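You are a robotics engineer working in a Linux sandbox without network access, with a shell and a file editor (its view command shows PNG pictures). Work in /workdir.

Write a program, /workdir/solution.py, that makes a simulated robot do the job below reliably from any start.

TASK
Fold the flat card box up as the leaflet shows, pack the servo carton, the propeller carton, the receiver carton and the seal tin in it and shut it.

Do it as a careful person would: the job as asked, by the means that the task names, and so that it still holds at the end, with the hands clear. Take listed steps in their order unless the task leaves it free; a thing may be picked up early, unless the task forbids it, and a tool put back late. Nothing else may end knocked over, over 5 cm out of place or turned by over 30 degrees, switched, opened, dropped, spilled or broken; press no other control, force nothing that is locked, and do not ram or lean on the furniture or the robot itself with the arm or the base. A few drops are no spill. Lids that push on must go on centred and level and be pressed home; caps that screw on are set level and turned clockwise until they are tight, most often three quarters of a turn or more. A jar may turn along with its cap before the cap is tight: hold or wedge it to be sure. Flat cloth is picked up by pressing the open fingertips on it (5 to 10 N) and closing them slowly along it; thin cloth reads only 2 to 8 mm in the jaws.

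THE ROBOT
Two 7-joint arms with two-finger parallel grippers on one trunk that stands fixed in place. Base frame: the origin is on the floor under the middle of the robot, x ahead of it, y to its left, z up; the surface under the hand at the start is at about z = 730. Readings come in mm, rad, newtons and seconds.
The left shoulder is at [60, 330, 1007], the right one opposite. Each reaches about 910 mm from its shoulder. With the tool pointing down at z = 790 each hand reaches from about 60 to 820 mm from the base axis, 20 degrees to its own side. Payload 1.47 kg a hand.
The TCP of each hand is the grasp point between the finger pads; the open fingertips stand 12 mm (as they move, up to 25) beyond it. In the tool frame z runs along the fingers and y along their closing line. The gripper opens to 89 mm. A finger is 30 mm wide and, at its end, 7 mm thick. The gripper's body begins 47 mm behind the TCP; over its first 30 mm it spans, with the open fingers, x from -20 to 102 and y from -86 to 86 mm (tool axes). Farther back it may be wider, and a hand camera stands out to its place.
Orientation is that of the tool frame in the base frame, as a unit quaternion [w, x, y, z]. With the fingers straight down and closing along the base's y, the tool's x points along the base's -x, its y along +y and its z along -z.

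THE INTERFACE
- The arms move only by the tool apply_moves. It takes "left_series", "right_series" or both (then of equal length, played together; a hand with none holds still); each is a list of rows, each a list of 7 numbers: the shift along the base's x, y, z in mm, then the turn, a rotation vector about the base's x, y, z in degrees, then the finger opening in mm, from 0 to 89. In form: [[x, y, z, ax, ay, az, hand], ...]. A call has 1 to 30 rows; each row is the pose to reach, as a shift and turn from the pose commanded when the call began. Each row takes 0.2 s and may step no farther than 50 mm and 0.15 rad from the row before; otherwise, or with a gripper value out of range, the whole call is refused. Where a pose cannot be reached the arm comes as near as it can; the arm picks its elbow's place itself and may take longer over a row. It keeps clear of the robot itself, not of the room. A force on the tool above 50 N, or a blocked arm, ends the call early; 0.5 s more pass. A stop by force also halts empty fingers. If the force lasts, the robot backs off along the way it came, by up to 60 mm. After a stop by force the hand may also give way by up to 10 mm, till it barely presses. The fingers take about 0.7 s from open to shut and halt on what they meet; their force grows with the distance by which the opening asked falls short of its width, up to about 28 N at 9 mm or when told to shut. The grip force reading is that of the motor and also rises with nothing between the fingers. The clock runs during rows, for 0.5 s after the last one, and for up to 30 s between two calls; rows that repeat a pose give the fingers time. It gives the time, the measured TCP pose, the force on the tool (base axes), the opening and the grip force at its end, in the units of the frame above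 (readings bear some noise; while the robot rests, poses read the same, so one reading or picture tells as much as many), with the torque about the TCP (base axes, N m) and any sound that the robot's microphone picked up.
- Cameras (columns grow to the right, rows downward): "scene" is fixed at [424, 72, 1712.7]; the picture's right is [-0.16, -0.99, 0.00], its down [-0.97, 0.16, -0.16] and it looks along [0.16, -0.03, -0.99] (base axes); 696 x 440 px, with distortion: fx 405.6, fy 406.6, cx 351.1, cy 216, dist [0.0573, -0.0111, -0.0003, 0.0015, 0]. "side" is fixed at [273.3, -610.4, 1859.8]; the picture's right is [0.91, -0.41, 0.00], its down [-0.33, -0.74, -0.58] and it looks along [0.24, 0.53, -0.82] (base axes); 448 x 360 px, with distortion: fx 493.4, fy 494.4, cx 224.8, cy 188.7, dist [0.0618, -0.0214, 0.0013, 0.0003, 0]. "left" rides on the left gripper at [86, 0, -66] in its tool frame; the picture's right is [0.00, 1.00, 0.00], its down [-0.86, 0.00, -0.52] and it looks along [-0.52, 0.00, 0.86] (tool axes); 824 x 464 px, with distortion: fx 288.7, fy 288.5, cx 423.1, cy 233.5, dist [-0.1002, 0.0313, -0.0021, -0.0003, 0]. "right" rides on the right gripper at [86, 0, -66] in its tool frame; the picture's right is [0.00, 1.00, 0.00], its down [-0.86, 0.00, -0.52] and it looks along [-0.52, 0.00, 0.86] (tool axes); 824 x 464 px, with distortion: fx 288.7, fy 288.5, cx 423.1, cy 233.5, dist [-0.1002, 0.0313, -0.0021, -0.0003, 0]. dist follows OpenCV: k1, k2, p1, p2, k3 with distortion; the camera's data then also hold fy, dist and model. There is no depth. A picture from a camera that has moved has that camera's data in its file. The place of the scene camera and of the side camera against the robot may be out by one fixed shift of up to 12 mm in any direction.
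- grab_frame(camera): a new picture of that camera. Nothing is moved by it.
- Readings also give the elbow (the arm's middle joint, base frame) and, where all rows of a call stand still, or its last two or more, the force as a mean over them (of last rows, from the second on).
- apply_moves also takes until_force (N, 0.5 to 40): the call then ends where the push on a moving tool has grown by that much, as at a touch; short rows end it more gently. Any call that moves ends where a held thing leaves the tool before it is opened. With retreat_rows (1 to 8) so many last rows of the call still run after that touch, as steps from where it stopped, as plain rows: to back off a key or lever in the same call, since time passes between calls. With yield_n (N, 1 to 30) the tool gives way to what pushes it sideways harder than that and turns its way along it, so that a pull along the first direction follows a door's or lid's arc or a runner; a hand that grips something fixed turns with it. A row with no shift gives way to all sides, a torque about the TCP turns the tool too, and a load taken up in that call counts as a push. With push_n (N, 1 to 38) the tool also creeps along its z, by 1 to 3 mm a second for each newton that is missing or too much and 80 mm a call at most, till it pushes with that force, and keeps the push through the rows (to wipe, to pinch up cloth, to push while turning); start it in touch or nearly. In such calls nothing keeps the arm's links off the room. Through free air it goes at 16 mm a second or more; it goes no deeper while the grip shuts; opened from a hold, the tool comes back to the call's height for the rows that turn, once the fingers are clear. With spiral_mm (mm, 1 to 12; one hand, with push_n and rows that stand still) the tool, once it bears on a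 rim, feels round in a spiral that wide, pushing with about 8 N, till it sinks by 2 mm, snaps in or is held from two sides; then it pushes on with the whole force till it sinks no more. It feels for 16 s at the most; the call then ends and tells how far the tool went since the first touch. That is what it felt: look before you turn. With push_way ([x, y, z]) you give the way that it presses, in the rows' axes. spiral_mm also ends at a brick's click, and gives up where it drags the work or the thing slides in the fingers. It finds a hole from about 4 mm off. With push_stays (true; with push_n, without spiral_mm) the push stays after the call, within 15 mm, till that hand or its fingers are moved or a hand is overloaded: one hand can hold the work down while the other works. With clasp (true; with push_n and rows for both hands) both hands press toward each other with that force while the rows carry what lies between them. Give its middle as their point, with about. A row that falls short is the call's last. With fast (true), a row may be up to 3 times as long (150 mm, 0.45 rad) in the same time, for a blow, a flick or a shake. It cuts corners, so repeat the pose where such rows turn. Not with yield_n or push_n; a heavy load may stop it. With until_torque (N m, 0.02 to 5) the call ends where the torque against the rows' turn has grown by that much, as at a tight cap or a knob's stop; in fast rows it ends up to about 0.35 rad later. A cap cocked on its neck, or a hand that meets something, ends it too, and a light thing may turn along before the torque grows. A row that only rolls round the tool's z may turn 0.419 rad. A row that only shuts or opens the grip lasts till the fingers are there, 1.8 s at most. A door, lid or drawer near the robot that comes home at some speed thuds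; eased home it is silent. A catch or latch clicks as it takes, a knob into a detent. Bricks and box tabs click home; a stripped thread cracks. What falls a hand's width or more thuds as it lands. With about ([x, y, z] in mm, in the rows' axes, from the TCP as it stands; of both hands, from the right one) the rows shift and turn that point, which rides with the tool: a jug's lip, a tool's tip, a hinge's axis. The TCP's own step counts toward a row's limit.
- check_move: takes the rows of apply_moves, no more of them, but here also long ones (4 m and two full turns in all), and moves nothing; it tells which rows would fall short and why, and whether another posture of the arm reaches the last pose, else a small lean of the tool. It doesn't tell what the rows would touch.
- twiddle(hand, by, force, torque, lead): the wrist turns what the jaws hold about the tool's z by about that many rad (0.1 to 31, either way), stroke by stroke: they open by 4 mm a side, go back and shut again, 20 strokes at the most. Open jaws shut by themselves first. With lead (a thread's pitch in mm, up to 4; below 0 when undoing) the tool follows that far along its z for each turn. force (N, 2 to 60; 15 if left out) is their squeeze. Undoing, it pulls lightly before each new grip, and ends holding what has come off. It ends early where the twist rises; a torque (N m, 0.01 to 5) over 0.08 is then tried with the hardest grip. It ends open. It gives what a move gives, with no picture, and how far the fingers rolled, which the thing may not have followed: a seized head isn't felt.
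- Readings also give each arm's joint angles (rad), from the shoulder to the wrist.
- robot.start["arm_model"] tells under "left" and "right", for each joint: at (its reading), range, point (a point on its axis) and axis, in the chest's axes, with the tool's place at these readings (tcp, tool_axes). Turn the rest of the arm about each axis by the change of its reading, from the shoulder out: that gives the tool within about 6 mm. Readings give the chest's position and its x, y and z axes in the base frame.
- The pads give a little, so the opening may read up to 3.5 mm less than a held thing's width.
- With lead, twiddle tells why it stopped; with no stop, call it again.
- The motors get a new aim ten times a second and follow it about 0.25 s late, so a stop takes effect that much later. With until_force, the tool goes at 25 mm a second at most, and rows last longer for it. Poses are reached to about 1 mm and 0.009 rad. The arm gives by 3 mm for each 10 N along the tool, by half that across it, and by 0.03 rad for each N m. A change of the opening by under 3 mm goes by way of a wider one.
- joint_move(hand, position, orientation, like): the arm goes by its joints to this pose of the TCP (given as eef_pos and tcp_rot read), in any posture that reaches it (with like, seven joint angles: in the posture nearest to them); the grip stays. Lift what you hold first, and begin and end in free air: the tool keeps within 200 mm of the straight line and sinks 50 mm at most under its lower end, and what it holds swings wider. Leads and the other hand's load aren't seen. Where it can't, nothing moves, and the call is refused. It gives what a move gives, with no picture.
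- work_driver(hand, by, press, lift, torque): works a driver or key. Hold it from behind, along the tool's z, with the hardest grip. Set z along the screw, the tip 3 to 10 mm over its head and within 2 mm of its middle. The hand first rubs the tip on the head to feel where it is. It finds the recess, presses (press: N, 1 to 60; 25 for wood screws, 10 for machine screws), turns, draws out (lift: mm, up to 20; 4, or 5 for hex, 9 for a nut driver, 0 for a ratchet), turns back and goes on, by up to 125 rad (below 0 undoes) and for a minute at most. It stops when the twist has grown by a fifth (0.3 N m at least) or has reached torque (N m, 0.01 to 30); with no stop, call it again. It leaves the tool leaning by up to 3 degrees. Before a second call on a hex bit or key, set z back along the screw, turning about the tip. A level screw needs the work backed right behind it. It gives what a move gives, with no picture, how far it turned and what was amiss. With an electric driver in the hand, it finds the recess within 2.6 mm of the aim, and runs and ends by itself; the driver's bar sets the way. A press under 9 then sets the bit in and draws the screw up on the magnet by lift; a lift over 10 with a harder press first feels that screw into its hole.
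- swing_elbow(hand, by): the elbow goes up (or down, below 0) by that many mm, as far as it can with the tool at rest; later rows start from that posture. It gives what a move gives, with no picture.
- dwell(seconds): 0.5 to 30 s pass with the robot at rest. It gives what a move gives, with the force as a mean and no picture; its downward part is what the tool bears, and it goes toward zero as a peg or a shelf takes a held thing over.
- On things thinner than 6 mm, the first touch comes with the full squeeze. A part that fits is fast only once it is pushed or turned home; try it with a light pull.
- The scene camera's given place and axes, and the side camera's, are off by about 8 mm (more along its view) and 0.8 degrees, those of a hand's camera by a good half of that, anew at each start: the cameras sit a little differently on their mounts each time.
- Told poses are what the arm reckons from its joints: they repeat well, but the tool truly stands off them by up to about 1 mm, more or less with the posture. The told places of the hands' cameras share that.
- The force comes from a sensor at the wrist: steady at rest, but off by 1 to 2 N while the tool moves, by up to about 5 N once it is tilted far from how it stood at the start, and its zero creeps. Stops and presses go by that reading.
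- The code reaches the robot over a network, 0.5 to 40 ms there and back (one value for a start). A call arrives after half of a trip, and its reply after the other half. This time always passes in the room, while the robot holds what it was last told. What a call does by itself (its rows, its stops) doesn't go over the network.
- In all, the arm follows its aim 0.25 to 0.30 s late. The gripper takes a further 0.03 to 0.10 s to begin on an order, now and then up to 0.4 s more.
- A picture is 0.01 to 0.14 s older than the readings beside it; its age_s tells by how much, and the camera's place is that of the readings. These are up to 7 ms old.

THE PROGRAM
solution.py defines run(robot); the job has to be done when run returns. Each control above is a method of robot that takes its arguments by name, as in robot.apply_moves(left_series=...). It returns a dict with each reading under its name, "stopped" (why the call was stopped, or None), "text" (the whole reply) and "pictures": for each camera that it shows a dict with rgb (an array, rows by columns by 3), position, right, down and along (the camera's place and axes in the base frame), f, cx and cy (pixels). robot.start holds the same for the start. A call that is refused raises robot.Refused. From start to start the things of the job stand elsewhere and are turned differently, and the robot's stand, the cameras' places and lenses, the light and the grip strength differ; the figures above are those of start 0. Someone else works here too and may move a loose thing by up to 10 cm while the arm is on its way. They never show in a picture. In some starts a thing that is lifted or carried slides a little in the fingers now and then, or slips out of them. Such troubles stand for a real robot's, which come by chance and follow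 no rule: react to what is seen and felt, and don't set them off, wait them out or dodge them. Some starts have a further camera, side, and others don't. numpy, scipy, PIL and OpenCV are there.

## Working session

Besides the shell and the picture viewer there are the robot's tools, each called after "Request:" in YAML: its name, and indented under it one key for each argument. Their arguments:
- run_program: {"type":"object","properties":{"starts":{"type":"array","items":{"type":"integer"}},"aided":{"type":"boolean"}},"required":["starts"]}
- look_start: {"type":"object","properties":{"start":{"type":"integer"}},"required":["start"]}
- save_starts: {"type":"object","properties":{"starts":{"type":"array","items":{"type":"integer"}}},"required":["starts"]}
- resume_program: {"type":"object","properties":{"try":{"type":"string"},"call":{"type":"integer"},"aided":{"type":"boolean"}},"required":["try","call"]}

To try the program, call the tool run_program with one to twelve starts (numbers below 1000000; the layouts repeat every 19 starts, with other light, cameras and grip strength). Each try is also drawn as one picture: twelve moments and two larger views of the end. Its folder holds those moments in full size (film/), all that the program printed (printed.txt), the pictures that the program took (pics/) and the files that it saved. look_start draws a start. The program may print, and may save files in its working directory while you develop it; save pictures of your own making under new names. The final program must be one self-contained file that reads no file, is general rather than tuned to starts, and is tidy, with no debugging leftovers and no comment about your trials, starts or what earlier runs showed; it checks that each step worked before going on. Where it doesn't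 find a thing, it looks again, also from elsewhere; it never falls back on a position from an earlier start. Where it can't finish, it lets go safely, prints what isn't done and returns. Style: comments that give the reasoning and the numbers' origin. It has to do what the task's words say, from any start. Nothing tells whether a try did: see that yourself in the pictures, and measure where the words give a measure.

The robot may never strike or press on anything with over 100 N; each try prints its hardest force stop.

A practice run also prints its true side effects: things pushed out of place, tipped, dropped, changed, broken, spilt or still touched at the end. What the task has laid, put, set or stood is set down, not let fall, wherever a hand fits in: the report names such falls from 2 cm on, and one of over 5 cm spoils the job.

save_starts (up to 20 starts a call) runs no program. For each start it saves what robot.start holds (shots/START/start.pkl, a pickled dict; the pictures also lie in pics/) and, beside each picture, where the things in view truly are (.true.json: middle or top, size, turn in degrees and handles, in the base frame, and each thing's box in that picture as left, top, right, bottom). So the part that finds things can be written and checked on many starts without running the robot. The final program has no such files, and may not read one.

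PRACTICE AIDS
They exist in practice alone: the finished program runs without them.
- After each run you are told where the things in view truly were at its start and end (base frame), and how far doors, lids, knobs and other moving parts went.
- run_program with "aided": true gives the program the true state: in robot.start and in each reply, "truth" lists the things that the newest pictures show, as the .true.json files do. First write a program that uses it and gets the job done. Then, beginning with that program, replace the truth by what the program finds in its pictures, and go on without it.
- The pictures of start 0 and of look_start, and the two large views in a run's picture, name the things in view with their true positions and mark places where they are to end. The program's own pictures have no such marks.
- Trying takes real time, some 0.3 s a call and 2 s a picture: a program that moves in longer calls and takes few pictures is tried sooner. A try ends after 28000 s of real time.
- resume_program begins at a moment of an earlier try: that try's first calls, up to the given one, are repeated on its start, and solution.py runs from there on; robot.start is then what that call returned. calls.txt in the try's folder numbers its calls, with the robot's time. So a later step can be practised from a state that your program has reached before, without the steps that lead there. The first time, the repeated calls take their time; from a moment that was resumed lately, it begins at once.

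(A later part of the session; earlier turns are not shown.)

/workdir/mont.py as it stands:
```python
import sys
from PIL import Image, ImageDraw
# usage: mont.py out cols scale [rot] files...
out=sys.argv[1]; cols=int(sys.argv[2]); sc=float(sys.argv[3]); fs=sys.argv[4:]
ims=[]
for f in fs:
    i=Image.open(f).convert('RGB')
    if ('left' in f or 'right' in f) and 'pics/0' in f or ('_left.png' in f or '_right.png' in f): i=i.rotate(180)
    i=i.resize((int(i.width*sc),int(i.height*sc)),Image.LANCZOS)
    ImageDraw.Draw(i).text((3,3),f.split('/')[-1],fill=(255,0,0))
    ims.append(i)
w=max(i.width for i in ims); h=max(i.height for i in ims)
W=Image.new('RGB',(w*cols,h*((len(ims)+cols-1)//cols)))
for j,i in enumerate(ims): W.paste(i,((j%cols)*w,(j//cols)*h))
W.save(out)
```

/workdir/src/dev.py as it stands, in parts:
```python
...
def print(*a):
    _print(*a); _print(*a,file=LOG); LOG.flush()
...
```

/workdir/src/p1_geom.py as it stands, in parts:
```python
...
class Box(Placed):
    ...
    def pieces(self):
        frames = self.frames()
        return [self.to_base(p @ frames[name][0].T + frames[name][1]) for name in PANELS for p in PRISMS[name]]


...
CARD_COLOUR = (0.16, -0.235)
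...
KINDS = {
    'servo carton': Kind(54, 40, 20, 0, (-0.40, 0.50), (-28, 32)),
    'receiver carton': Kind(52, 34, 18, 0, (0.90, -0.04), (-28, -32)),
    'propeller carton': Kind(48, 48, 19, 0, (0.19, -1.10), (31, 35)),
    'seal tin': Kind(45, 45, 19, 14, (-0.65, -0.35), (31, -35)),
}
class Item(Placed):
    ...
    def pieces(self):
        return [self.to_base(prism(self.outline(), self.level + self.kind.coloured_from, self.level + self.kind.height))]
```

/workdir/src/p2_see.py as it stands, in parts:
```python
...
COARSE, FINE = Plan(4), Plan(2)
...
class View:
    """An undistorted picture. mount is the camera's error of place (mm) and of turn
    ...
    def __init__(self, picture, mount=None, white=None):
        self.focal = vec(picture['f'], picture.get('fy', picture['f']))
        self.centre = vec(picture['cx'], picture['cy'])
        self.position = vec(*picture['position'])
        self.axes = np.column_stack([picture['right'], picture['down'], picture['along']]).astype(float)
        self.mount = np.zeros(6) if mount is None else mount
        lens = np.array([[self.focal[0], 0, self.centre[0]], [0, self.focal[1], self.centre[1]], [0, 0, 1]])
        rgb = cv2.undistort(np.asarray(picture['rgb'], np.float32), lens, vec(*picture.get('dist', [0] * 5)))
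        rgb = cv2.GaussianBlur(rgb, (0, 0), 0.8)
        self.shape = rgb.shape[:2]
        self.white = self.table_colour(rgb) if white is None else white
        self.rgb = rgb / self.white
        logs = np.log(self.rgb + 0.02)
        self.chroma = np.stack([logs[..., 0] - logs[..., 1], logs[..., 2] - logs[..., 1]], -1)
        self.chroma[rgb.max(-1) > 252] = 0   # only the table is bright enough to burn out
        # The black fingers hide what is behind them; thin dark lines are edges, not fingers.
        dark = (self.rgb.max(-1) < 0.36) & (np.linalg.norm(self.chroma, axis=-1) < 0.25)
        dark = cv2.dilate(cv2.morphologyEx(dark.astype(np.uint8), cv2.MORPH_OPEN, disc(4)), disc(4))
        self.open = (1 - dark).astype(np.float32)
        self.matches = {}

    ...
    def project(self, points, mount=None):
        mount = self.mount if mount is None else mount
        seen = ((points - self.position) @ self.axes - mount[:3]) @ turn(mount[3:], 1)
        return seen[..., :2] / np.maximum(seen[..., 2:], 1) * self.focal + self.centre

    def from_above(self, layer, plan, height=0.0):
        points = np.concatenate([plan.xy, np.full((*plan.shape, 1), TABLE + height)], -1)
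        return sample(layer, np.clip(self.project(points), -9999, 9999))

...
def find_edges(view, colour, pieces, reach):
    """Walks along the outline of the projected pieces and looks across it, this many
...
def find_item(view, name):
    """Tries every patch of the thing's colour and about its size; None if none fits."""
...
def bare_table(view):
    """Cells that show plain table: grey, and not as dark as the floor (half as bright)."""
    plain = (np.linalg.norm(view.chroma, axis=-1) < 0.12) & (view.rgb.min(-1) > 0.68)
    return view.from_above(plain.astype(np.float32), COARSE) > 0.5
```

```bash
            return vec(HALF_LENGTH, HALF_CARD) + WALL * vec(*cos_sin(back)) + along * vec(c, s) + (HALF_CARD + off) * vec(s, -c)

        def left(back, lid, along=110.0, off=0.0):
            x, z = on_lid(back, lid, along, off)
            if back + lid < 90:   # till it is upright the lid's end runs up the fingers' side
                x, z = on_lid(back, lid, LID_LENGTH, -HALF_CARD) + vec(HALF_CARD + off, -30)
            return self.at((x, 0, z), hand_axes(0), 0, far_corner)

        def right(x, z, touch=far_corner):
            return self.at((x, 0, z), hand_axes(180, 20), 0, touch)

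        def on_flap(lid, flap):
            c, s = cos_sin(90 + lid + flap)
            x, z = on_lid(90, lid, LID_LENGTH, -HALF_CARD) + 30 * vec(c, s) + HALF_CARD * vec(s, -c)
            return right(x, max(z, 59))   # 59 keeps the tips over the front wall

        back = self.box.angles['back wall']
        self.arms.travel({RIGHT: self.at((-110, -150, LOOK_HEIGHT), hand_axes(180))})
        self.arms.travel({RIGHT: right(-100, 35)}, 110)
        self.check_place(LEFT)
        self.arms.travel({LEFT: left(back, 0, off=30)}, LOOK_HEIGHT)
        self.arms.go(RIGHT, right(-79, 35), step=8, hold=1)
        self.arms.go(LEFT, *(left(*shape) for shape in ((back, 0), (60, 2), (80, 6), (90, 15), (90, 30), (90, 45))),
                     left(90, 50, 85), left(90, 55, 55), step=8, hold=1)
        self.arms.go(RIGHT, right(-110, 35), right(-110, 105), hold=1)
        self.arms.go(LEFT, left(90, 63, 55), step=4, hold=1)
        self.arms.go(RIGHT, *(on_flap(63, a) for a in steps(40, 105, 5)), step=8, hold=1)
        lids = (68, 72, 76, 80)
        self.arms.move({LEFT: [left(90, a, 55) for a in lids], RIGHT: [on_flap(a, min(105, 182 - a)) for a in lids]}, step=2, hold=1)
        self.arms.go(RIGHT, right(-90, 62), right(-110, 100), step=10)
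        self.arms.go(LEFT, *(left(90, a, 55) for a in (84, 87, 90)), step=1.5, hold=1)
        self.arms.go(RIGHT, right(-60, 100, near_corner), right(-60, 62, near_corner), hold=1)
        self.arms.go(RIGHT, right(-60, 49, near_corner), step=2, hold=2)
        self.arms.go(LEFT, left(90, 90, 55, 80), step=10)
        self.arms.wait(10)
        self.arms.go(RIGHT, right(-60, 60, near_corner), step=3)
        self.arms.go(RIGHT, right(-60, 120, near_corner), self.at((-110, -150, LOOK_HEIGHT), hand_axes(180)))

    def shut(self):
        self.move_tray(self.places['shut'])
        shapes = [{'back wall': back, 'lid': lid} for back in (45, 60, 75, 89) for lid in (0, 15, 30, 45, 60, 70, 80, 85, 90)]
        self.until('the lid is not shut', lambda: self.box.angles['back wall'] + self.box.angles['lid'] > 174, self.shut_lid, shapes)


STEPS = ((Job.survey, 'finding the things'), (Job.make_room, 'making room'), (Job.drag_blank, 'placing the flat box'),
         (Job.fold_sides, 'folding the sides'), (Job.fold_ears, 'folding the ears'), (Job.fold_front, 'folding the front wall'),
         (Job.fold_back, 'folding the back wall'), (Job.fold_lid, 'folding the wings and the flap'),
         (Job.pack, 'packing'), (Job.shut, 'shutting the lid'))


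def run(robot):
    job = Job(robot)
    for number, (step, _) in enumerate(STEPS):
        try:
            step(job)
        except (Failed, robot.Refused) as trouble:
            print(f'Stopped: {trouble}. Not done:', ', '.join(text for _, text in STEPS[number:]))
            for hand in SIGN:
                try:
                    job.withdraw(hand)
                except (Failed, robot.Refused):
                    print(f'The {hand} hand could not be taken clear.')
            return
    print('The box is folded, packed and shut.')
E
cat > dev.py <<'E'

# ======== development overlay (not part of the final program)
import pickle, base64, time, traceback, sys
np.set_printoptions(precision=1, suppress=True, linewidth=200, legacy="1.25")
SH={'left side':'LS','right side':'RS','front wall':'FW','back wall':'BW','left back ear':'LBE','left front ear':'LFE','right front ear':'RFE','right back ear':'RBE','wall top':'WT','inner wall':'IW','lid':'LID','lid flap':'FL','left lid wing':'LW','right lid wing':'RW','flap':'FL','left wing':'LW','right wing':'RW','tray':'TR'}
class Spy:
    def __init__(s,r,n=0): s._r=r; s.n=n; s.start=r.start; s.Refused=r.Refused; s.truth={}; s.t=0; s.job=None; s.upd(r.start); s.prev=''
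    def upd(s,rep):
        T=rep.get('truth')
        if isinstance(T,dict): T=T['things']
        for t in T or []: s.truth[t['name'].replace('flat card box','').strip()]=t
        s.t=rep.get('t',s.t)
    def __getattr__(s,name):
        f=getattr(s._r,name)
        def g(**kw):
            s.n+=1; rep=f(**kw); s.upd(rep)
            fr=sys._getframe(1); names=[]
            while fr:
                if fr.f_code.co_name not in ('move','go','travel','grip','<lambda>','run','g','_look','until','action','wait','view','_w') and 'self' in fr.f_locals: names.append('%s:%d'%(fr.f_code.co_name,fr.f_lineno))
                fr=fr.f_back
            if name!='grab_frame':
                o='   #%d %.0fs %s'%(s.n,s.t,names[0] if names else name)
                for h in SIGN:
                    if h+'_series' in kw and s.job and s.job.box is not None:
                        w,x,y,z=rep[h+'_tcp_rot']; R=Rotation.from_quat([x,y,z,w]).as_matrix(); wd=rep[h+'_gripper_width']
                        p=s.job.box.to_own(vec(*rep[h+'_eef_pos'])+R[:,2]*tip_length(wd))
                        o+=' %s%s w%.0f F%s'%(h[0].upper(),p,wd,vec(*rep.get(h+'_mean force',rep[h+'_contact_force']))@s.job.box.axes)
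                tr=s.tline()
                if tr!=s.prev: o+='  || '+' '.join(x for x in tr.split() if x not in s.prev.split()); s.prev=tr
                if rep.get('heard'): o+=' HEARD '+str(rep['heard'])
                if rep.get('stopped') and "row's line" not in rep['stopped']: o+=' STOP '+rep['stopped'][:110]
                for k,v in rep.items():
                    if 'out of reach' in k: o+=' SHORT %s %s'%(k[:5],str(v)[:150])
                LOG.write(o+'\n'); LOG.flush()
            return rep
        return g
    def tplace(s):
        b=s.truth.get('')
        if not b: return None
        p=vec(*b['centre'][:2],wrap(b['yaw']+90))
        if b['tilt']>2 and 'back wall' in s.truth: p[:2]=vec(*s.truth['back wall']['pivot'][:2])-76.5*heading(p[2])[:2]
        return p
    def tline(s):
        p=s.tplace()
        if p is None: return ''
        return '(%.0f,%.0f,%.0f) t%s '%(*p,s.truth['']['tilt'])+' '.join('%s=%.0f'%(SH[n],s.truth[n]['now']) for n in SH if n in s.truth and abs(s.truth[n]['now'])>0.5)
LOG=open('log.txt','w')
_print=print
def print(*a):
    _print(*a); _print(*a,file=LOG); LOG.flush()
def note(*a): _print(*a,file=LOG); LOG.flush()
_fit_box=fit_box; QUAL=[0]
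def fit_box(*a):
    b,q=_fit_box(*a); QUAL[0]=q; return b,q
def _wrap(name,after):
    f=getattr(Job,name)
    def _w(self,*a,**k):
        try: return f(self,*a,**k)
        finally: after(self,name,a)
    setattr(Job,name,_w)
def _boxline(j,name,a):
    tp=j.robot.tplace()
    note('%s #%d q%.2f %s err %s'%(name,j.robot.n,QUAL[0],j.box.place,None if tp is None else j.box.place-tp),*(['%s=%.0f'%(SH[n],v) for n,v in j.box.angles.items() if v] if name!='check_place' else []),*(['\n      truth',j.robot.tline()] if name!='check_place' and tp is not None else []))
def _items(j,name,a):
    T=j.robot.truth
    note(name,'#%d'%j.robot.n,*['%s %s%s'%(n[:4],i.place,' e%s'%(i.place[:2]-T[n]['centre'][:2]) if n in T else '') for n,i in j.items.items()])
_wrap('look',_boxline); _wrap('check_place',_boxline); _wrap('find_items',_items); _wrap('pick',_items); _wrap('packed',_items)
_wrap('plan_places',lambda j,n,a:(_boxline(j,n,a),note('edge',j.edge,j.places,j.mounts,j.whites)))
def run(robot):
    t0=time.time()
    state=pickle.loads(base64.b64decode(RESUME)) if RESUME else None
    r=Spy(robot,state['n'] if state else 0)
    if state: r.start=r.dwell(seconds=0.5)
    job=Job(r); r.job=job; first=0
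    if state:
        first=state['step']
        for k in ('mounts','whites','free_table','places','busy','edge'): setattr(job,k,state[k])
        job.box=Box(*state['box']); job.items={n:Item(n,*v) for n,v in state['items'].items()}
    for number,(step,text) in list(enumerate(STEPS))[first:LAST]:
        if number:
            st={k:getattr(job,k) for k in ('mounts','whites','free_table','places','busy','edge')}
            st.update(n=r.n,step=number,box=(job.box.place,job.box.angles),items={n:(i.place,i.level) for n,i in job.items.items()})
            pickle.dump(st,open('state%d.pkl'%number,'wb'))
        note('==== %d %s  call %d  t=%.0f real %.0f'%(number,text,r.n,r.t,time.time()-t0))
        try: step(job)
        except (Failed,robot.Refused) as e:
            print('Stopped in',text,':',e); note(traceback.format_exc())
            for h in SIGN: job.withdraw(h)
            break
    else: print('ALL DONE')
    print('end calls %d t=%.0f real %.0f'%(r.n,r.t,time.time()-t0),r.tline())
E
cat > /workdir/build.py <<'E'
import sys,base64,pickle
# build.py final | dev [last] [state.pkl]
src=''.join(open('/workdir/src/'+f).read() for f in ('p1_geom.py','p2_see.py','p3_arm.py','p4_job.py'))
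if sys.argv[1]=='dev':
    last=int(sys.argv[2]) if len(sys.argv)>2 else 99
    res=''
    if len(sys.argv)>3:
        b=open(sys.argv[3],'rb').read(); res=base64.b64encode(b).decode(); print('resume at call',pickle.loads(b)['n'])
    src+=open('/workdir/src/dev.py').read()+'\nLAST=%d\nRESUME=%r\n'%(last,res)
compile(src,'solution.py','exec'); open('/workdir/solution.py','w').write(src)
E
cd /workdir && mkdir -p old && mv e_sides.py exp.py f_*.py g.py geo.py hlp.py kin0.py lib0.py lib1.py old/ && python3 build.py dev 3; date
```

```text
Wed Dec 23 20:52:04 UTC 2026
```

Request:
run_program:
  starts: [10,15]
  aided: true

```text
start 10: the program ran to its end; ended at 53 s after 25 calls; force stops 0; side effects: none; picture: runs/034_start10/film.png
truly, at the start (base frame, mm): flat card box middle [430.0, 57.0, 731.0], turned -62.0 degrees; servo carton middle [368.0, -238.0, 740.0], turned -158.0 degrees; flat card box inside top [431.0, 58.0, 733.0], turned -62.0 degrees; propeller carton middle [278.0, -164.0, 739.0], turned 144.0 degrees; receiver carton middle [562.0, -173.0, 739.0], turned -66.0 degrees; seal tin middle [468.0, -282.0, 739.0], turned 50.0 degrees; flat card box back wall middle [519.0, 105.0, 731.0], turned to 0.0 degrees (shut 90.0, open 0.0); flat card box left back ear middle [467.0, 200.0, 731.0], turned to 0.0 degrees (shut 90.0, open 0.0); flat card box lid middle [603.0, 150.0, 731.0], turned to 0.0 degrees (shut 90.0, open 0.0); flat card box left side middle [379.0, 152.0, 731.0], turned to -0.0 degrees (shut 90.0, open 0.0); flat card box right back ear middle [569.0, 9.0, 731.0], turned to 0.0 degrees (shut 90.0, open 0.0); flat card box left lid wing middle [559.0, 237.0, 731.0], turned to 0.0 degrees (shut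 90.0, open 0.0); flat card box right side middle [481.0, -38.0, 731.0], turned to 0.0 degrees (shut 90.0, open 0.0); flat card box right lid wing middle [652.0, 65.0, 731.0], turned to 0.0 degrees (shut 90.0, open 0.0); flat card box front wall middle [341.0, 9.0, 731.0], turned to -0.0 degrees (shut 90.0, open 0.0); flat card box lid flap middle [683.0, 193.0, 731.0], turned to 0.0 degrees (shut 90.0, open 0.0)
truly, at the end (base frame, mm): flat card box middle [430.0, 57.0, 731.0], turned -62.0 degrees; servo carton middle [368.0, -238.0, 740.0], turned -158.0 degrees; flat card box inside top [431.0, 58.0, 733.0], turned -62.0 degrees; propeller carton middle [278.0, -164.0, 739.0], turned 144.0 degrees; receiver carton middle [562.0, -173.0, 739.0], turned -66.0 degrees; seal tin middle [468.0, -282.0, 739.0], turned 50.0 degrees; flat card box left side middle [379.0, 152.0, 731.0], turned to -0.0 degrees (shut 90.0, open 0.0); flat card box left back ear middle [467.0, 200.0, 731.0], turned to 0.0 degrees (shut 90.0, open 0.0); blue test plug middle [437.0, 317.0, 736.0], turned 90.0 degrees; blue test lead middle [342.0, 341.0, 733.0]; flat card box left front ear middle [289.0, 104.0, 731.0], turned to -0.0 degrees (shut 90.0, open 0.0); blue test plug middle [437.0, 363.0, 736.0], turned 90.0 degrees; flat card box back wall middle [519.0, 105.0, 731.0], turned to 0.0 degrees (shut 90.0, open 0.0); flat card box left lid wing middle [559.0, 237.0, 731.0], turned to 0.0 degrees (shut 90.0, open 0.0); flat card box right side middle [481.0, -38.0, 731.0], turned to 0.0 degrees (shut 90.0, open 0.0); flat card box front wall middle [341.0, 9.0, 731.0], turned to -0.0 degrees (shut 90.0, open 0.0)
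truly, parts that move: flat card box back wall turns from 90 (shut) to 0 (open) degrees: 0 at the start, 0 to 0 on the way, 0 at the end; flat card box left back ear turns from 90 (shut) to 0 (open) degrees: 0 at the start, 0 to 0 on the way, 0 at the end; flat card box lid turns from 90 (shut) to 0 (open) degrees: 0 at the start, 0 to 0 on the way, 0 at the end; flat card box left side turns from 90 (shut) to 0 (open) degrees: -0 at the start, -0 to -0 on the way, -0 at the end; flat card box right back ear turns from 90 (shut) to 0 (open) degrees: 0 at the start, 0 to 0 on the way, 0 at the end; flat card box left lid wing turns from 90 (shut) to 0 (open) degrees: 0 at the start, 0 to 0 on the way, 0 at the end; flat card box right side turns from 90 (shut) to 0 (open) degrees: 0 at the start, 0 to 0 on the way, 0 at the end; flat card box right lid wing turns from 90 (shut) to 0 (open) degrees: 0 at the start, 0 to 0 on the way, 0 at the end
Stopped in finding the things : not found: propeller carton
end calls 25 t=53 real 68 (430,57,28) t0

start 15: the program ran to its end; ended at 122 s after 66 calls; force stops 0; side effects: none; picture: runs/034_start15/film.png
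truly, at the start (base frame, mm): flat card box middle [497.0, 269.0, 731.0], turned -107.0 degrees; servo carton middle [311.0, 117.0, 740.0], turned -35.0 degrees; flat card box inside top [499.0, 269.0, 733.0], turned -107.0 degrees; propeller carton middle [398.0, -25.0, 739.0], turned 168.0 degrees; receiver carton middle [695.0, -3.0, 739.0], turned -119.0 degrees; seal tin middle [490.0, 35.0, 739.0], turned 170.0 degrees; flat card box front wall middle [400.0, 298.0, 731.0], turned to -0.0 degrees (shut 90.0, open 0.0); flat card box wall top middle [374.0, 306.0, 731.0], turned to -0.0 degrees (shut 90.0, open 0.0); flat card box left front ear middle [430.0, 402.0, 731.0], turned to -0.0 degrees (shut 90.0, open 0.0); flat card box inner wall middle [348.0, 313.0, 731.0], turned to -0.0 degrees (shut 90.0, open 0.0); flat card box left side middle [528.0, 373.0, 731.0], turned to 0.0 degrees (shut 90.0, open 0.0); flat card box right front ear middle [368.0, 195.0, 731.0], turned to -0.0 degrees (shut 90.0, open 0.0); blue test plug middle [487.0, 467.0, 736.0], turned 90.0 degrees; blue test lead middle [392.0, 490.0, 733.0]; flat card box right side middle [466.0, 165.0, 731.0], turned to 0.0 degrees (shut 90.0, open 0.0); blue test plug middle [487.0, 513.0, 736.0], turned 90.0 degrees
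truly, at the end (base frame, mm): flat card box middle [465.0, 218.0, 732.0], turned -94.0 degrees; servo carton middle [313.0, 24.0, 740.0], turned -180.0 degrees; flat card box inside top [467.0, 217.0, 733.0], turned -94.0 degrees; propeller carton middle [398.0, -25.0, 739.0], turned 168.0 degrees; receiver carton middle [695.0, -3.0, 739.0], turned -119.0 degrees; seal tin middle [490.0, 35.0, 739.0], turned 170.0 degrees; flat card box left side middle [472.0, 325.0, 732.0], turned to 0.1 degrees (shut 90.0, open 0.0); flat card box right side middle [458.0, 110.0, 732.0], turned to 0.0 degrees (shut 90.0, open 0.0); blue test plug middle [487.0, 467.0, 736.0], turned 90.0 degrees; flat card box left front ear middle [369.0, 332.0, 732.0], turned to 0.0 degrees (shut 90.0, open 0.0); flat card box right back ear middle [558.0, 104.0, 732.0], turned to 0.1 degrees (shut 90.0, open 0.0); flat card box left back ear middle [572.0, 319.0, 732.0], turned to 0.1 degrees (shut 90.0, open 0.0); flat card box right front ear middle [356.0, 116.0, 732.0], turned to 0.0 degrees (shut 90.0, open 0.0); blue test lead middle [392.0, 490.0, 733.0]; blue test plug middle [487.0, 513.0, 736.0], turned 90.0 degrees; flat card box front wall middle [364.0, 224.0, 732.0], turned to 0.0 degrees (shut 90.0, open 0.0)
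truly, parts that move: flat card box front wall turns from 90 (shut) to 0 (open) degrees: -0 at the start, -0 to -0 on the way, 0 at the end; flat card box wall top turns from 90 (shut) to 0 (open) degrees: -0 at the start, -0 to -0 on the way, -0 at the end; flat card box left front ear turns from 90 (shut) to 0 (open) degrees: -0 at the start, -0 to -0 on the way, 0 at the end; flat card box inner wall turns from 90 (shut) to 0 (open) degrees: -0 at the start, -0 to -0 on the way, -0 at the end; flat card box left side turns from 90 (shut) to 0 (open) degrees: 0 at the start, 0 to 0.1 on the way, 0.1 at the end; flat card box right front ear turns from 90 (shut) to 0 (open) degrees: -0 at the start, -0 to -0 on the way, 0 at the end; flat card box right side turns from 90 (shut) to 0 (open) degrees: 0 at the start, 0 to 0 on the way, 0 at the end; flat card box left back ear turns from 90 (shut) to 0 (open) degrees: 0 at the start, 0 to 0.1 on the way, 0.1 at the end
Stopped in placing the flat box : the flat box cannot be moved to where it can be folded
end calls 66 t=122 real 156 (465,218,-4) t0
```

```bash
cd /workdir; ls runs/034_start15 runs/034_start15/pics | tr '\n' ' '; cut -c1-230 runs/034_start15/log.txt | grep -v "^  File\|^    [a-z~^]" ; echo; grep -v "^   #" runs/034_start10/log.txt | head -5; python3 mont.py /tmp/m1.png 3 0.7 runs/034_start10/pics/0[0-2]*_right.png
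```

```text
runs/034_start15: calls.txt film film.png log.txt pics printed.txt solution.py state1.pkl state2.pkl  runs/034_start15/pics: 000_left.json 000_left.png 000_right.json 000_right.png 000_scene.json 000_scene.png 000_side.json 000_side.png 005_left.json 005_left.png 006_right.json 006_right.png 009_left.json 009_left.png 010_right.json 010_right.png 012_left.json 012_left.png 013_right.json 013_right.png 019_right.json 019_right.png 021_right.json 021_right.png 036_right.json 036_right.png 045_left.json 045_left.png 046_right.json 046_right.png 049_right.json 049_right.png 058_left.json 058_left.png 059_right.json 059_right.png 062_right.json 062_right.png 071_left.json 071_left.png 072_right.json 072_right.png 074_right.json 074_right.png 083_left.json 083_left.png 084_right.json 084_right.png ==== 0 finding the things  call 0  t=0 real 0
   #1 4s elbow_up:609  || (497,269,-17) t0
   #2 10s elbow_up:609
   #3 11s survey:686 L[ -0.1 190.  240.3] w89 F[ 0.1  0.  -0.1] R[   0.  -189.8  239.8] w89 F[ 0.3  0.2 -0. ]
   #6 16s survey:686 L[ 33.5 122.4 229. ] w89 F[ 0.2  0.1 -0.1] R[  60.1 -130.2  230.3] w89 F[ 0.2  0.1 -0.1]
   #9 20s survey:686 L[ 25.6 148.9 180.5] w89 F[ 0.2  0.  -0.1] R[  29.8 -150.4  179.9] w89 F[ 0.2  0.1 -0.2]
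   #12 24s find_items:706 R[  35.6 -155.   199.5] w89 F[ 0.3 -0.  -0.3]
   #13 29s find_items:706 R[  88.  -233.1  240.7] w89 F[ 0.5  0.  -0.1]
   #14 31s find_items:706 R[ 100.1 -251.4  249.9] w89 F[ 0.4 -0.1 -0.3]
find_items #15 serv [309.4 118.2 -34.2] e[-1.6  1.2] rece [695.7  -1.2  61.2] e[0.7 1.8] prop [397.2 -25.4 -12.2] e[-0.8 -0.4] seal [489.7  36.3 -79.4] e[-0.3  1.3]
plan_places #15 q0.00 [496.1 269.7 -16.5] err [-0.9  0.7  0.5] 
      truth (497,269,-17) t0 
edge 268.0 {'tray': array([463. , 215.1,   0. ]), 'lid': array([370. , 215.1,   0. ]), 'shut': array([425., 110.,   0.])} {'left': array([-3.8, -0.9,  0. , -0.4,  0.2,  0.2]), 'right': array([ 4.4, -1.5,  0.4,  0.2,  0.3,  0. ])} 
==== 1 making room  call 15  t=31 real 41
   #16 34s pick:785 R[-137.1 -198.    53.9] w62 F[ 0.3  0.1 -0.2]
   #18 36s pick:801 R[-133.2 -199.1   10.1] w62 F[ 0.4 -0.1 -0.3]
   #19 37s pick:802 R[-133.1 -199.1    6.9] w40 F[ 0.4 -0.  -0.2]
pick #19 serv [311.8 117.7 -34.7] e[0.8 0.7] rece [695.7  -1.2  61.2] e[0.7 1.8] prop [397.2 -25.4 -12.2] e[-0.8 -0.4] seal [489.7  36.3 -79.4] e[-0.3  1.3]
   #20 42s carry:809 R[-107.7 -284.2   37. ] w40 F[ 0.6 -0.1 -0.6]
   #21 43s carry:809 R[-106.  -288.2   36.4] w40 F[ 0.6 -0.1 -0.7]
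   #22 44s carry:809 R[-106.4 -288.7   13.7] w40 F[ 0.5 -0.2 -0.4]
   #23 46s put:816 R[-106.6 -288.3    6.8] w40 F[ 0.3 -0.1  0.1]
   #24 47s put:817 R[-106.6 -288.3    7.6] w47 F[ 0.4 -0.1 -0.1]
   #25 49s put:818 R[-106.4 -288.2   77.3] w47 F[ 0.5 -0.2 -0.1]
==== 2 placing the flat box  call 25  t=49 real 62
   #26 50s drag:920 L[ 23.6 143.9 180.4] w89 F[ 0.1  0.3 -0.1] R[-106.5 -288.2  180.3] w47 F[ 0.2 -0.1 -0.4]
   #27 55s drag:920 L[-0.1 -0.2 11.6] w89 F[ 0.2 -0.   0. ] R[   0.8 -239.7  199.9] w89 F[ 0.6 -0.1 -0.3]
check_place #28 q0.94 [496.4 270.1 -16.5] err [-0.6  1.1  0.5]
   #29 57s drag:922 L[-0.1  0.4  3. ] w89 F[-0.1  0.1  0.7]
   #30 58s drag:924 L[0.  0.5 2.8] w89 F[-1.6 -0.3  4.3]
   #31 62s drag:925 L[-16.1 -62.1   2.6] w89 F[0.6 1.9 6.6]  || (476,239,-9)
   #32 63s drag:926 L[-16.1 -62.   39.7] w89 F[-0.   0.1 -0.4]
   #33 64s look:652 L[  0.1  -0.3 199.6] w89 F[ 0.1  0.1 -0.4] R[ -34.1 -175.3  199.8] w89 F[ 0.4 -0.1 -0.4]
   #34 68s look:652 L[  0.3 149.8 199.3] w89 F[-0.   0.3 -0.1] R[  -0.  -150.1  199.5] w89 F[ 0.3 -0.3 -0.3]
look #36 q0.99 [475.4 239.3  -8.9] err [-0.6  0.3  0.1] 
      truth (476,239,-9) t0 
   #37 73s drag:920 L[-0.3 -0.  12.4] w89 F[ 0.2  0.  -0.1] R[  -0.2 -239.6  200.1] w89 F[ 0.4 -0.1 -0.3]
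check_place #38 q0.94 [475.2 239.8  -8.9] err [-0.8  0.8  0.1]
   #39 75s drag:922 L[ 0.3 -0.4  2.6] w89 F[0.2 0.3 0.3]
   #40 76s drag:924 L[ 0.4 -0.4  2.5] w89 F[-1.6  0.3  4.5]
   #41 80s drag:925 L[ -7.1 -25.6   2.7] w89 F[0.8 2.4 5.6]  || (469,226,-6)
   #42 81s drag:926 L[ -7.9 -26.3  40.4] w89 F[0.1 0.4 0. ]  || (468,225,-6)
   #43 82s look:652 L[  0.1   0.6 199.7] w89 F[ 0.3  0.2 -0.5] R[ -24.8 -212.5  200.1] w89 F[ 0.5 -0.3 -0.3]
   #44 86s look:652 L[  0.1 150.6 199.7] w89 F[ 0.2  0.1 -0.1] R[  -0.4 -150.   199.4] w89 F[ 0.5 -0.4 -0.2]
look #46 q0.99 [467.6 226.2  -5.6] err [-0.4  1.2  0.4] 
      truth (468,225,-6) t0 
   #47 91s drag:920 L[ 0.5 -0.3 12.6] w89 F[-0.   0.4  0.3] R[   0.2 -240.4  200.4] w89 F[ 0.4 -0.2 -0.2]
check_place #48 q0.95 [467.3 226.4  -5.6] err [-0.7  1.4  0.4]
   #49 93s drag:922 L[-0.2  0.1  2.6] w89 F[-0.1  0.2  0.2]  || (469,225,-6)
   #50 94s drag:924 L[-0.   0.   2.4] w89 F[-1.8  0.3  4.6]
   #51 98s drag:925 L[ -2.9 -11.2   2.5] w89 F[0.7 1.9 4.8]  || (467,220,-4)
   #52 99s drag:926 L[ -3.8 -11.7  39.9] w89 F[-0.1  0.2 -0.4]  || (466,220,-4)
   #53 101s look:652 L[ -1.    0.6 199.4] w89 F[-0.3  0.1 -0.3] R[ -18.6 -228.1  200.4] w89 F[ 0.4 -0.5 -0.2]
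   #54 104s look:652 L[ -0.2 149.8 200.3] w89 F[ 0.2  0.3 -0.3] R[  -0.3 -150.   199.9] w89 F[ 0.3 -0.6 -0. ]
look #56 q0.99 [465.6 220.3  -4. ] err [-0.4  0.3 -0. ] 
      truth (466,220,-4) t0 
   #57 109s drag:920 L[-0.7  0.1 11.6] w89 F[ 0.5  0.  -0.1] R[   0.2 -239.8  199.7] w89 F[ 0.2 -0.4 -0.1]
check_place #58 q0.94 [465.2 220.8  -3.9] err [-0.8  0.8  0.1]
   #59 111s drag:922 L[0.7 0.  2.9] w89 F[0.2 0.4 0.2]
   #60 112s drag:924 L[ 0.7 -0.1  2.7] w89 F[-1.6  0.7  4.4]
   #61 116s drag:925 L[-0.8 -5.1  2.9] w89 F[0.3 1.4 4.5]  || (465,218,-4)
   #62 117s drag:926 L[-1.4 -5.5 39.7] w89 F[ 0.1  0.1 -0.1]
   #63 118s look:652 L[  0.5   0.7 199.2] w89 F[-0.3  0.4  0. ] R[ -13.9 -233.8  199.6] w89 F[ 0.2 -0.4 -0.1]
   #64 122s look:652 L[  0.5 150.5 199.7] w89 F[-0.1  0.3 -0.3] R[  -0.  -149.4  200.1] w89 F[ 0.2 -0.5  0. ]
look #66 q0.99 [464.3 218.3  -3.4] err [-0.7  0.3  0.6] 
      truth (465,218,-4) t0 
Stopped in placing the flat box : the flat box cannot be moved to where it can be folded
Traceback (most recent call last):
<run_path>.Failed: the flat box cannot be moved to where it can be folded

end calls 66 t=122 real 156 (465,218,-4) t0 

==== 0 finding the things  call 0  t=0 real 0
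find_items #25 serv [ 365.4 -238.6   22.9] e[-2.6 -0.6] rece [ 560.9 -173.2  -66. ] e[-1.1 -0.2] seal [ 467.  -281.5  -92.9] e[-1.   0.5]
Stopped in finding the things : not found: propeller carton
Traceback (most recent call last):
  File "solution.py", line 1409, in run
```

View /tmp/m1.png

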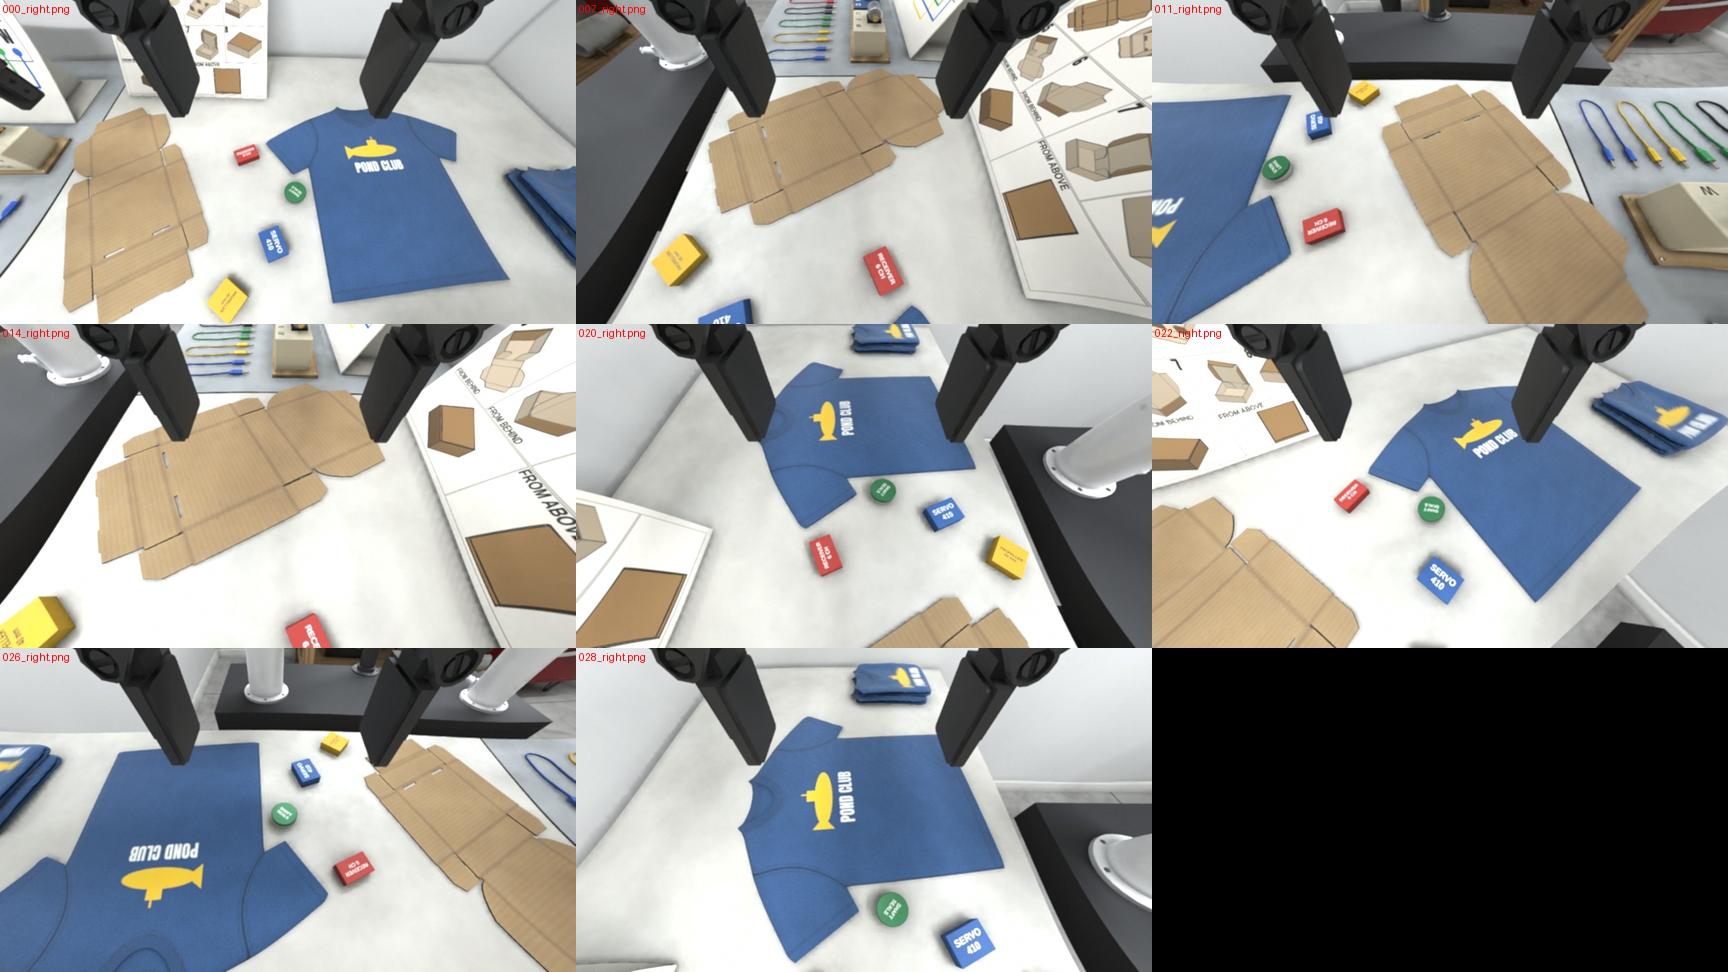

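```bash
cd /workdir && python3 - <<'E'
s=open('src/p2_see.py').read()
s=s.replace("self.chroma[rgb.max(-1) > 252] = 0   # only the table is bright enough to burn out","self.chroma[(rgb.max(-1) > 252) & (rgb.min(-1) > 220)] = 0   # burnt-out table has lost its cast")
open('src/p2_see.py','w').write(s)
E
cat > off.py <<'E'
import sys,time,pickle,glob,json
from PIL import Image
exec(''.join(open('/workdir/src/'+f).read() for f in ('p1_geom.py','p2_see.py','p3_arm.py','p4_job.py')))
np.set_printoptions(precision=2,suppress=True,linewidth=200,legacy='1.25')
def load(f):
    p=json.load(open(f.replace('.png','.json'))); p['rgb']=np.array(Image.open(f).convert('RGB')); return p
def state(run,k=1): return pickle.load(open(glob.glob(f'/workdir/runs/{run}*')[0]+f'/state{k}.pkl','rb'))
def vw(f,st=None):
    h='left' if 'left' in f else 'right' if 'right' in f else 'scene'
    return View(load(f),st['mounts'].get(h) if st else None,st['whites'].get(h) if st else None)
def overlay(v,thing,colour=CARD_COLOUR,s=1):
    im=np.clip(v.rgb*190,0,255).astype(np.uint8); im=cv2.resize(im,None,fx=s,fy=s,interpolation=cv2.INTER_CUBIC)
    P=[v.project(p) for p in thing.pieces()]
    e,w,n,d=find_edges(v,colour,P,3); pts=(np.vstack(P)[e]*w[...,None]).sum(1)
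    for p,dd in zip(pts,d): cv2.circle(im,tuple(np.round((p+.5)*s-.5).astype(int)),1,(0,255,0) if abs(dd)<2 else (255,0,0),-1)
    return im[::-1,::-1]
def save(ims,cols,f='/tmp/m1.png'):
    h=max(i.shape[0] for i in ims); w=max(i.shape[1] for i in ims)
    W=np.zeros((h*((len(ims)+cols-1)//cols),w*cols,3),np.uint8)
    for j,i in enumerate(ims): W[j//cols*h:j//cols*h+i.shape[0],j%cols*w:j%cols*w+i.shape[1]]=i
    Image.fromarray(W).save(f)
E
cat > /tmp/t.py <<'E'
exec(open('/workdir/off.py').read())
ims=[]
for r in ('034_start10','034_start15'):
    for f in sorted(glob.glob(f'runs/{r}/pics/0[0-2]*_right.png')): print(f,vw(f).white)
for f in ('runs/034_start10/pics/020_right.png','runs/034_start15/pics/019_right.png'):
    v=vw(f); o=np.clip(v.from_above(v.rgb,COARSE)*190,0,255).astype(np.uint8); b=bare_table(v)
    ims+=[cv2.resize(x[::-1,::-1],None,fx=3,fy=3,interpolation=cv2.INTER_NEAREST) for x in (o,o*b[...,None])]
    print([find_item(v,n) is not None for n in KINDS])
save(ims,2)
E
python3 /tmp/t.py
```

```text
runs/034_start10/pics/000_right.png [240.45 241.74 234.85]
runs/034_start10/pics/007_right.png [217.71 218.67 212.48]
runs/034_start10/pics/011_right.png [233.98 235.76 229.51]
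runs/034_start10/pics/014_right.png [214.49 215.17 213.22]
runs/034_start10/pics/020_right.png [240.38 241.71 235.05]
runs/034_start10/pics/022_right.png [242.69 243.99 237.1 ]
runs/034_start10/pics/026_right.png [236.2  237.82 231.77]
runs/034_start10/pics/028_right.png [241.26 243.5  237.63]
runs/034_start15/pics/000_right.png [160.33 166.39 163.  ]
runs/034_start15/pics/006_right.png [179.17 186.13 183.06]
runs/034_start15/pics/010_right.png [180.72 188.06 184.73]
runs/034_start15/pics/013_right.png [180.07 187.72 184.85]
runs/034_start15/pics/019_right.png [176.35 183.23 179.81]
runs/034_start15/pics/021_right.png [149.22 155.24 152.08]
[True, True, True, True]
[False, True, True, True]
```

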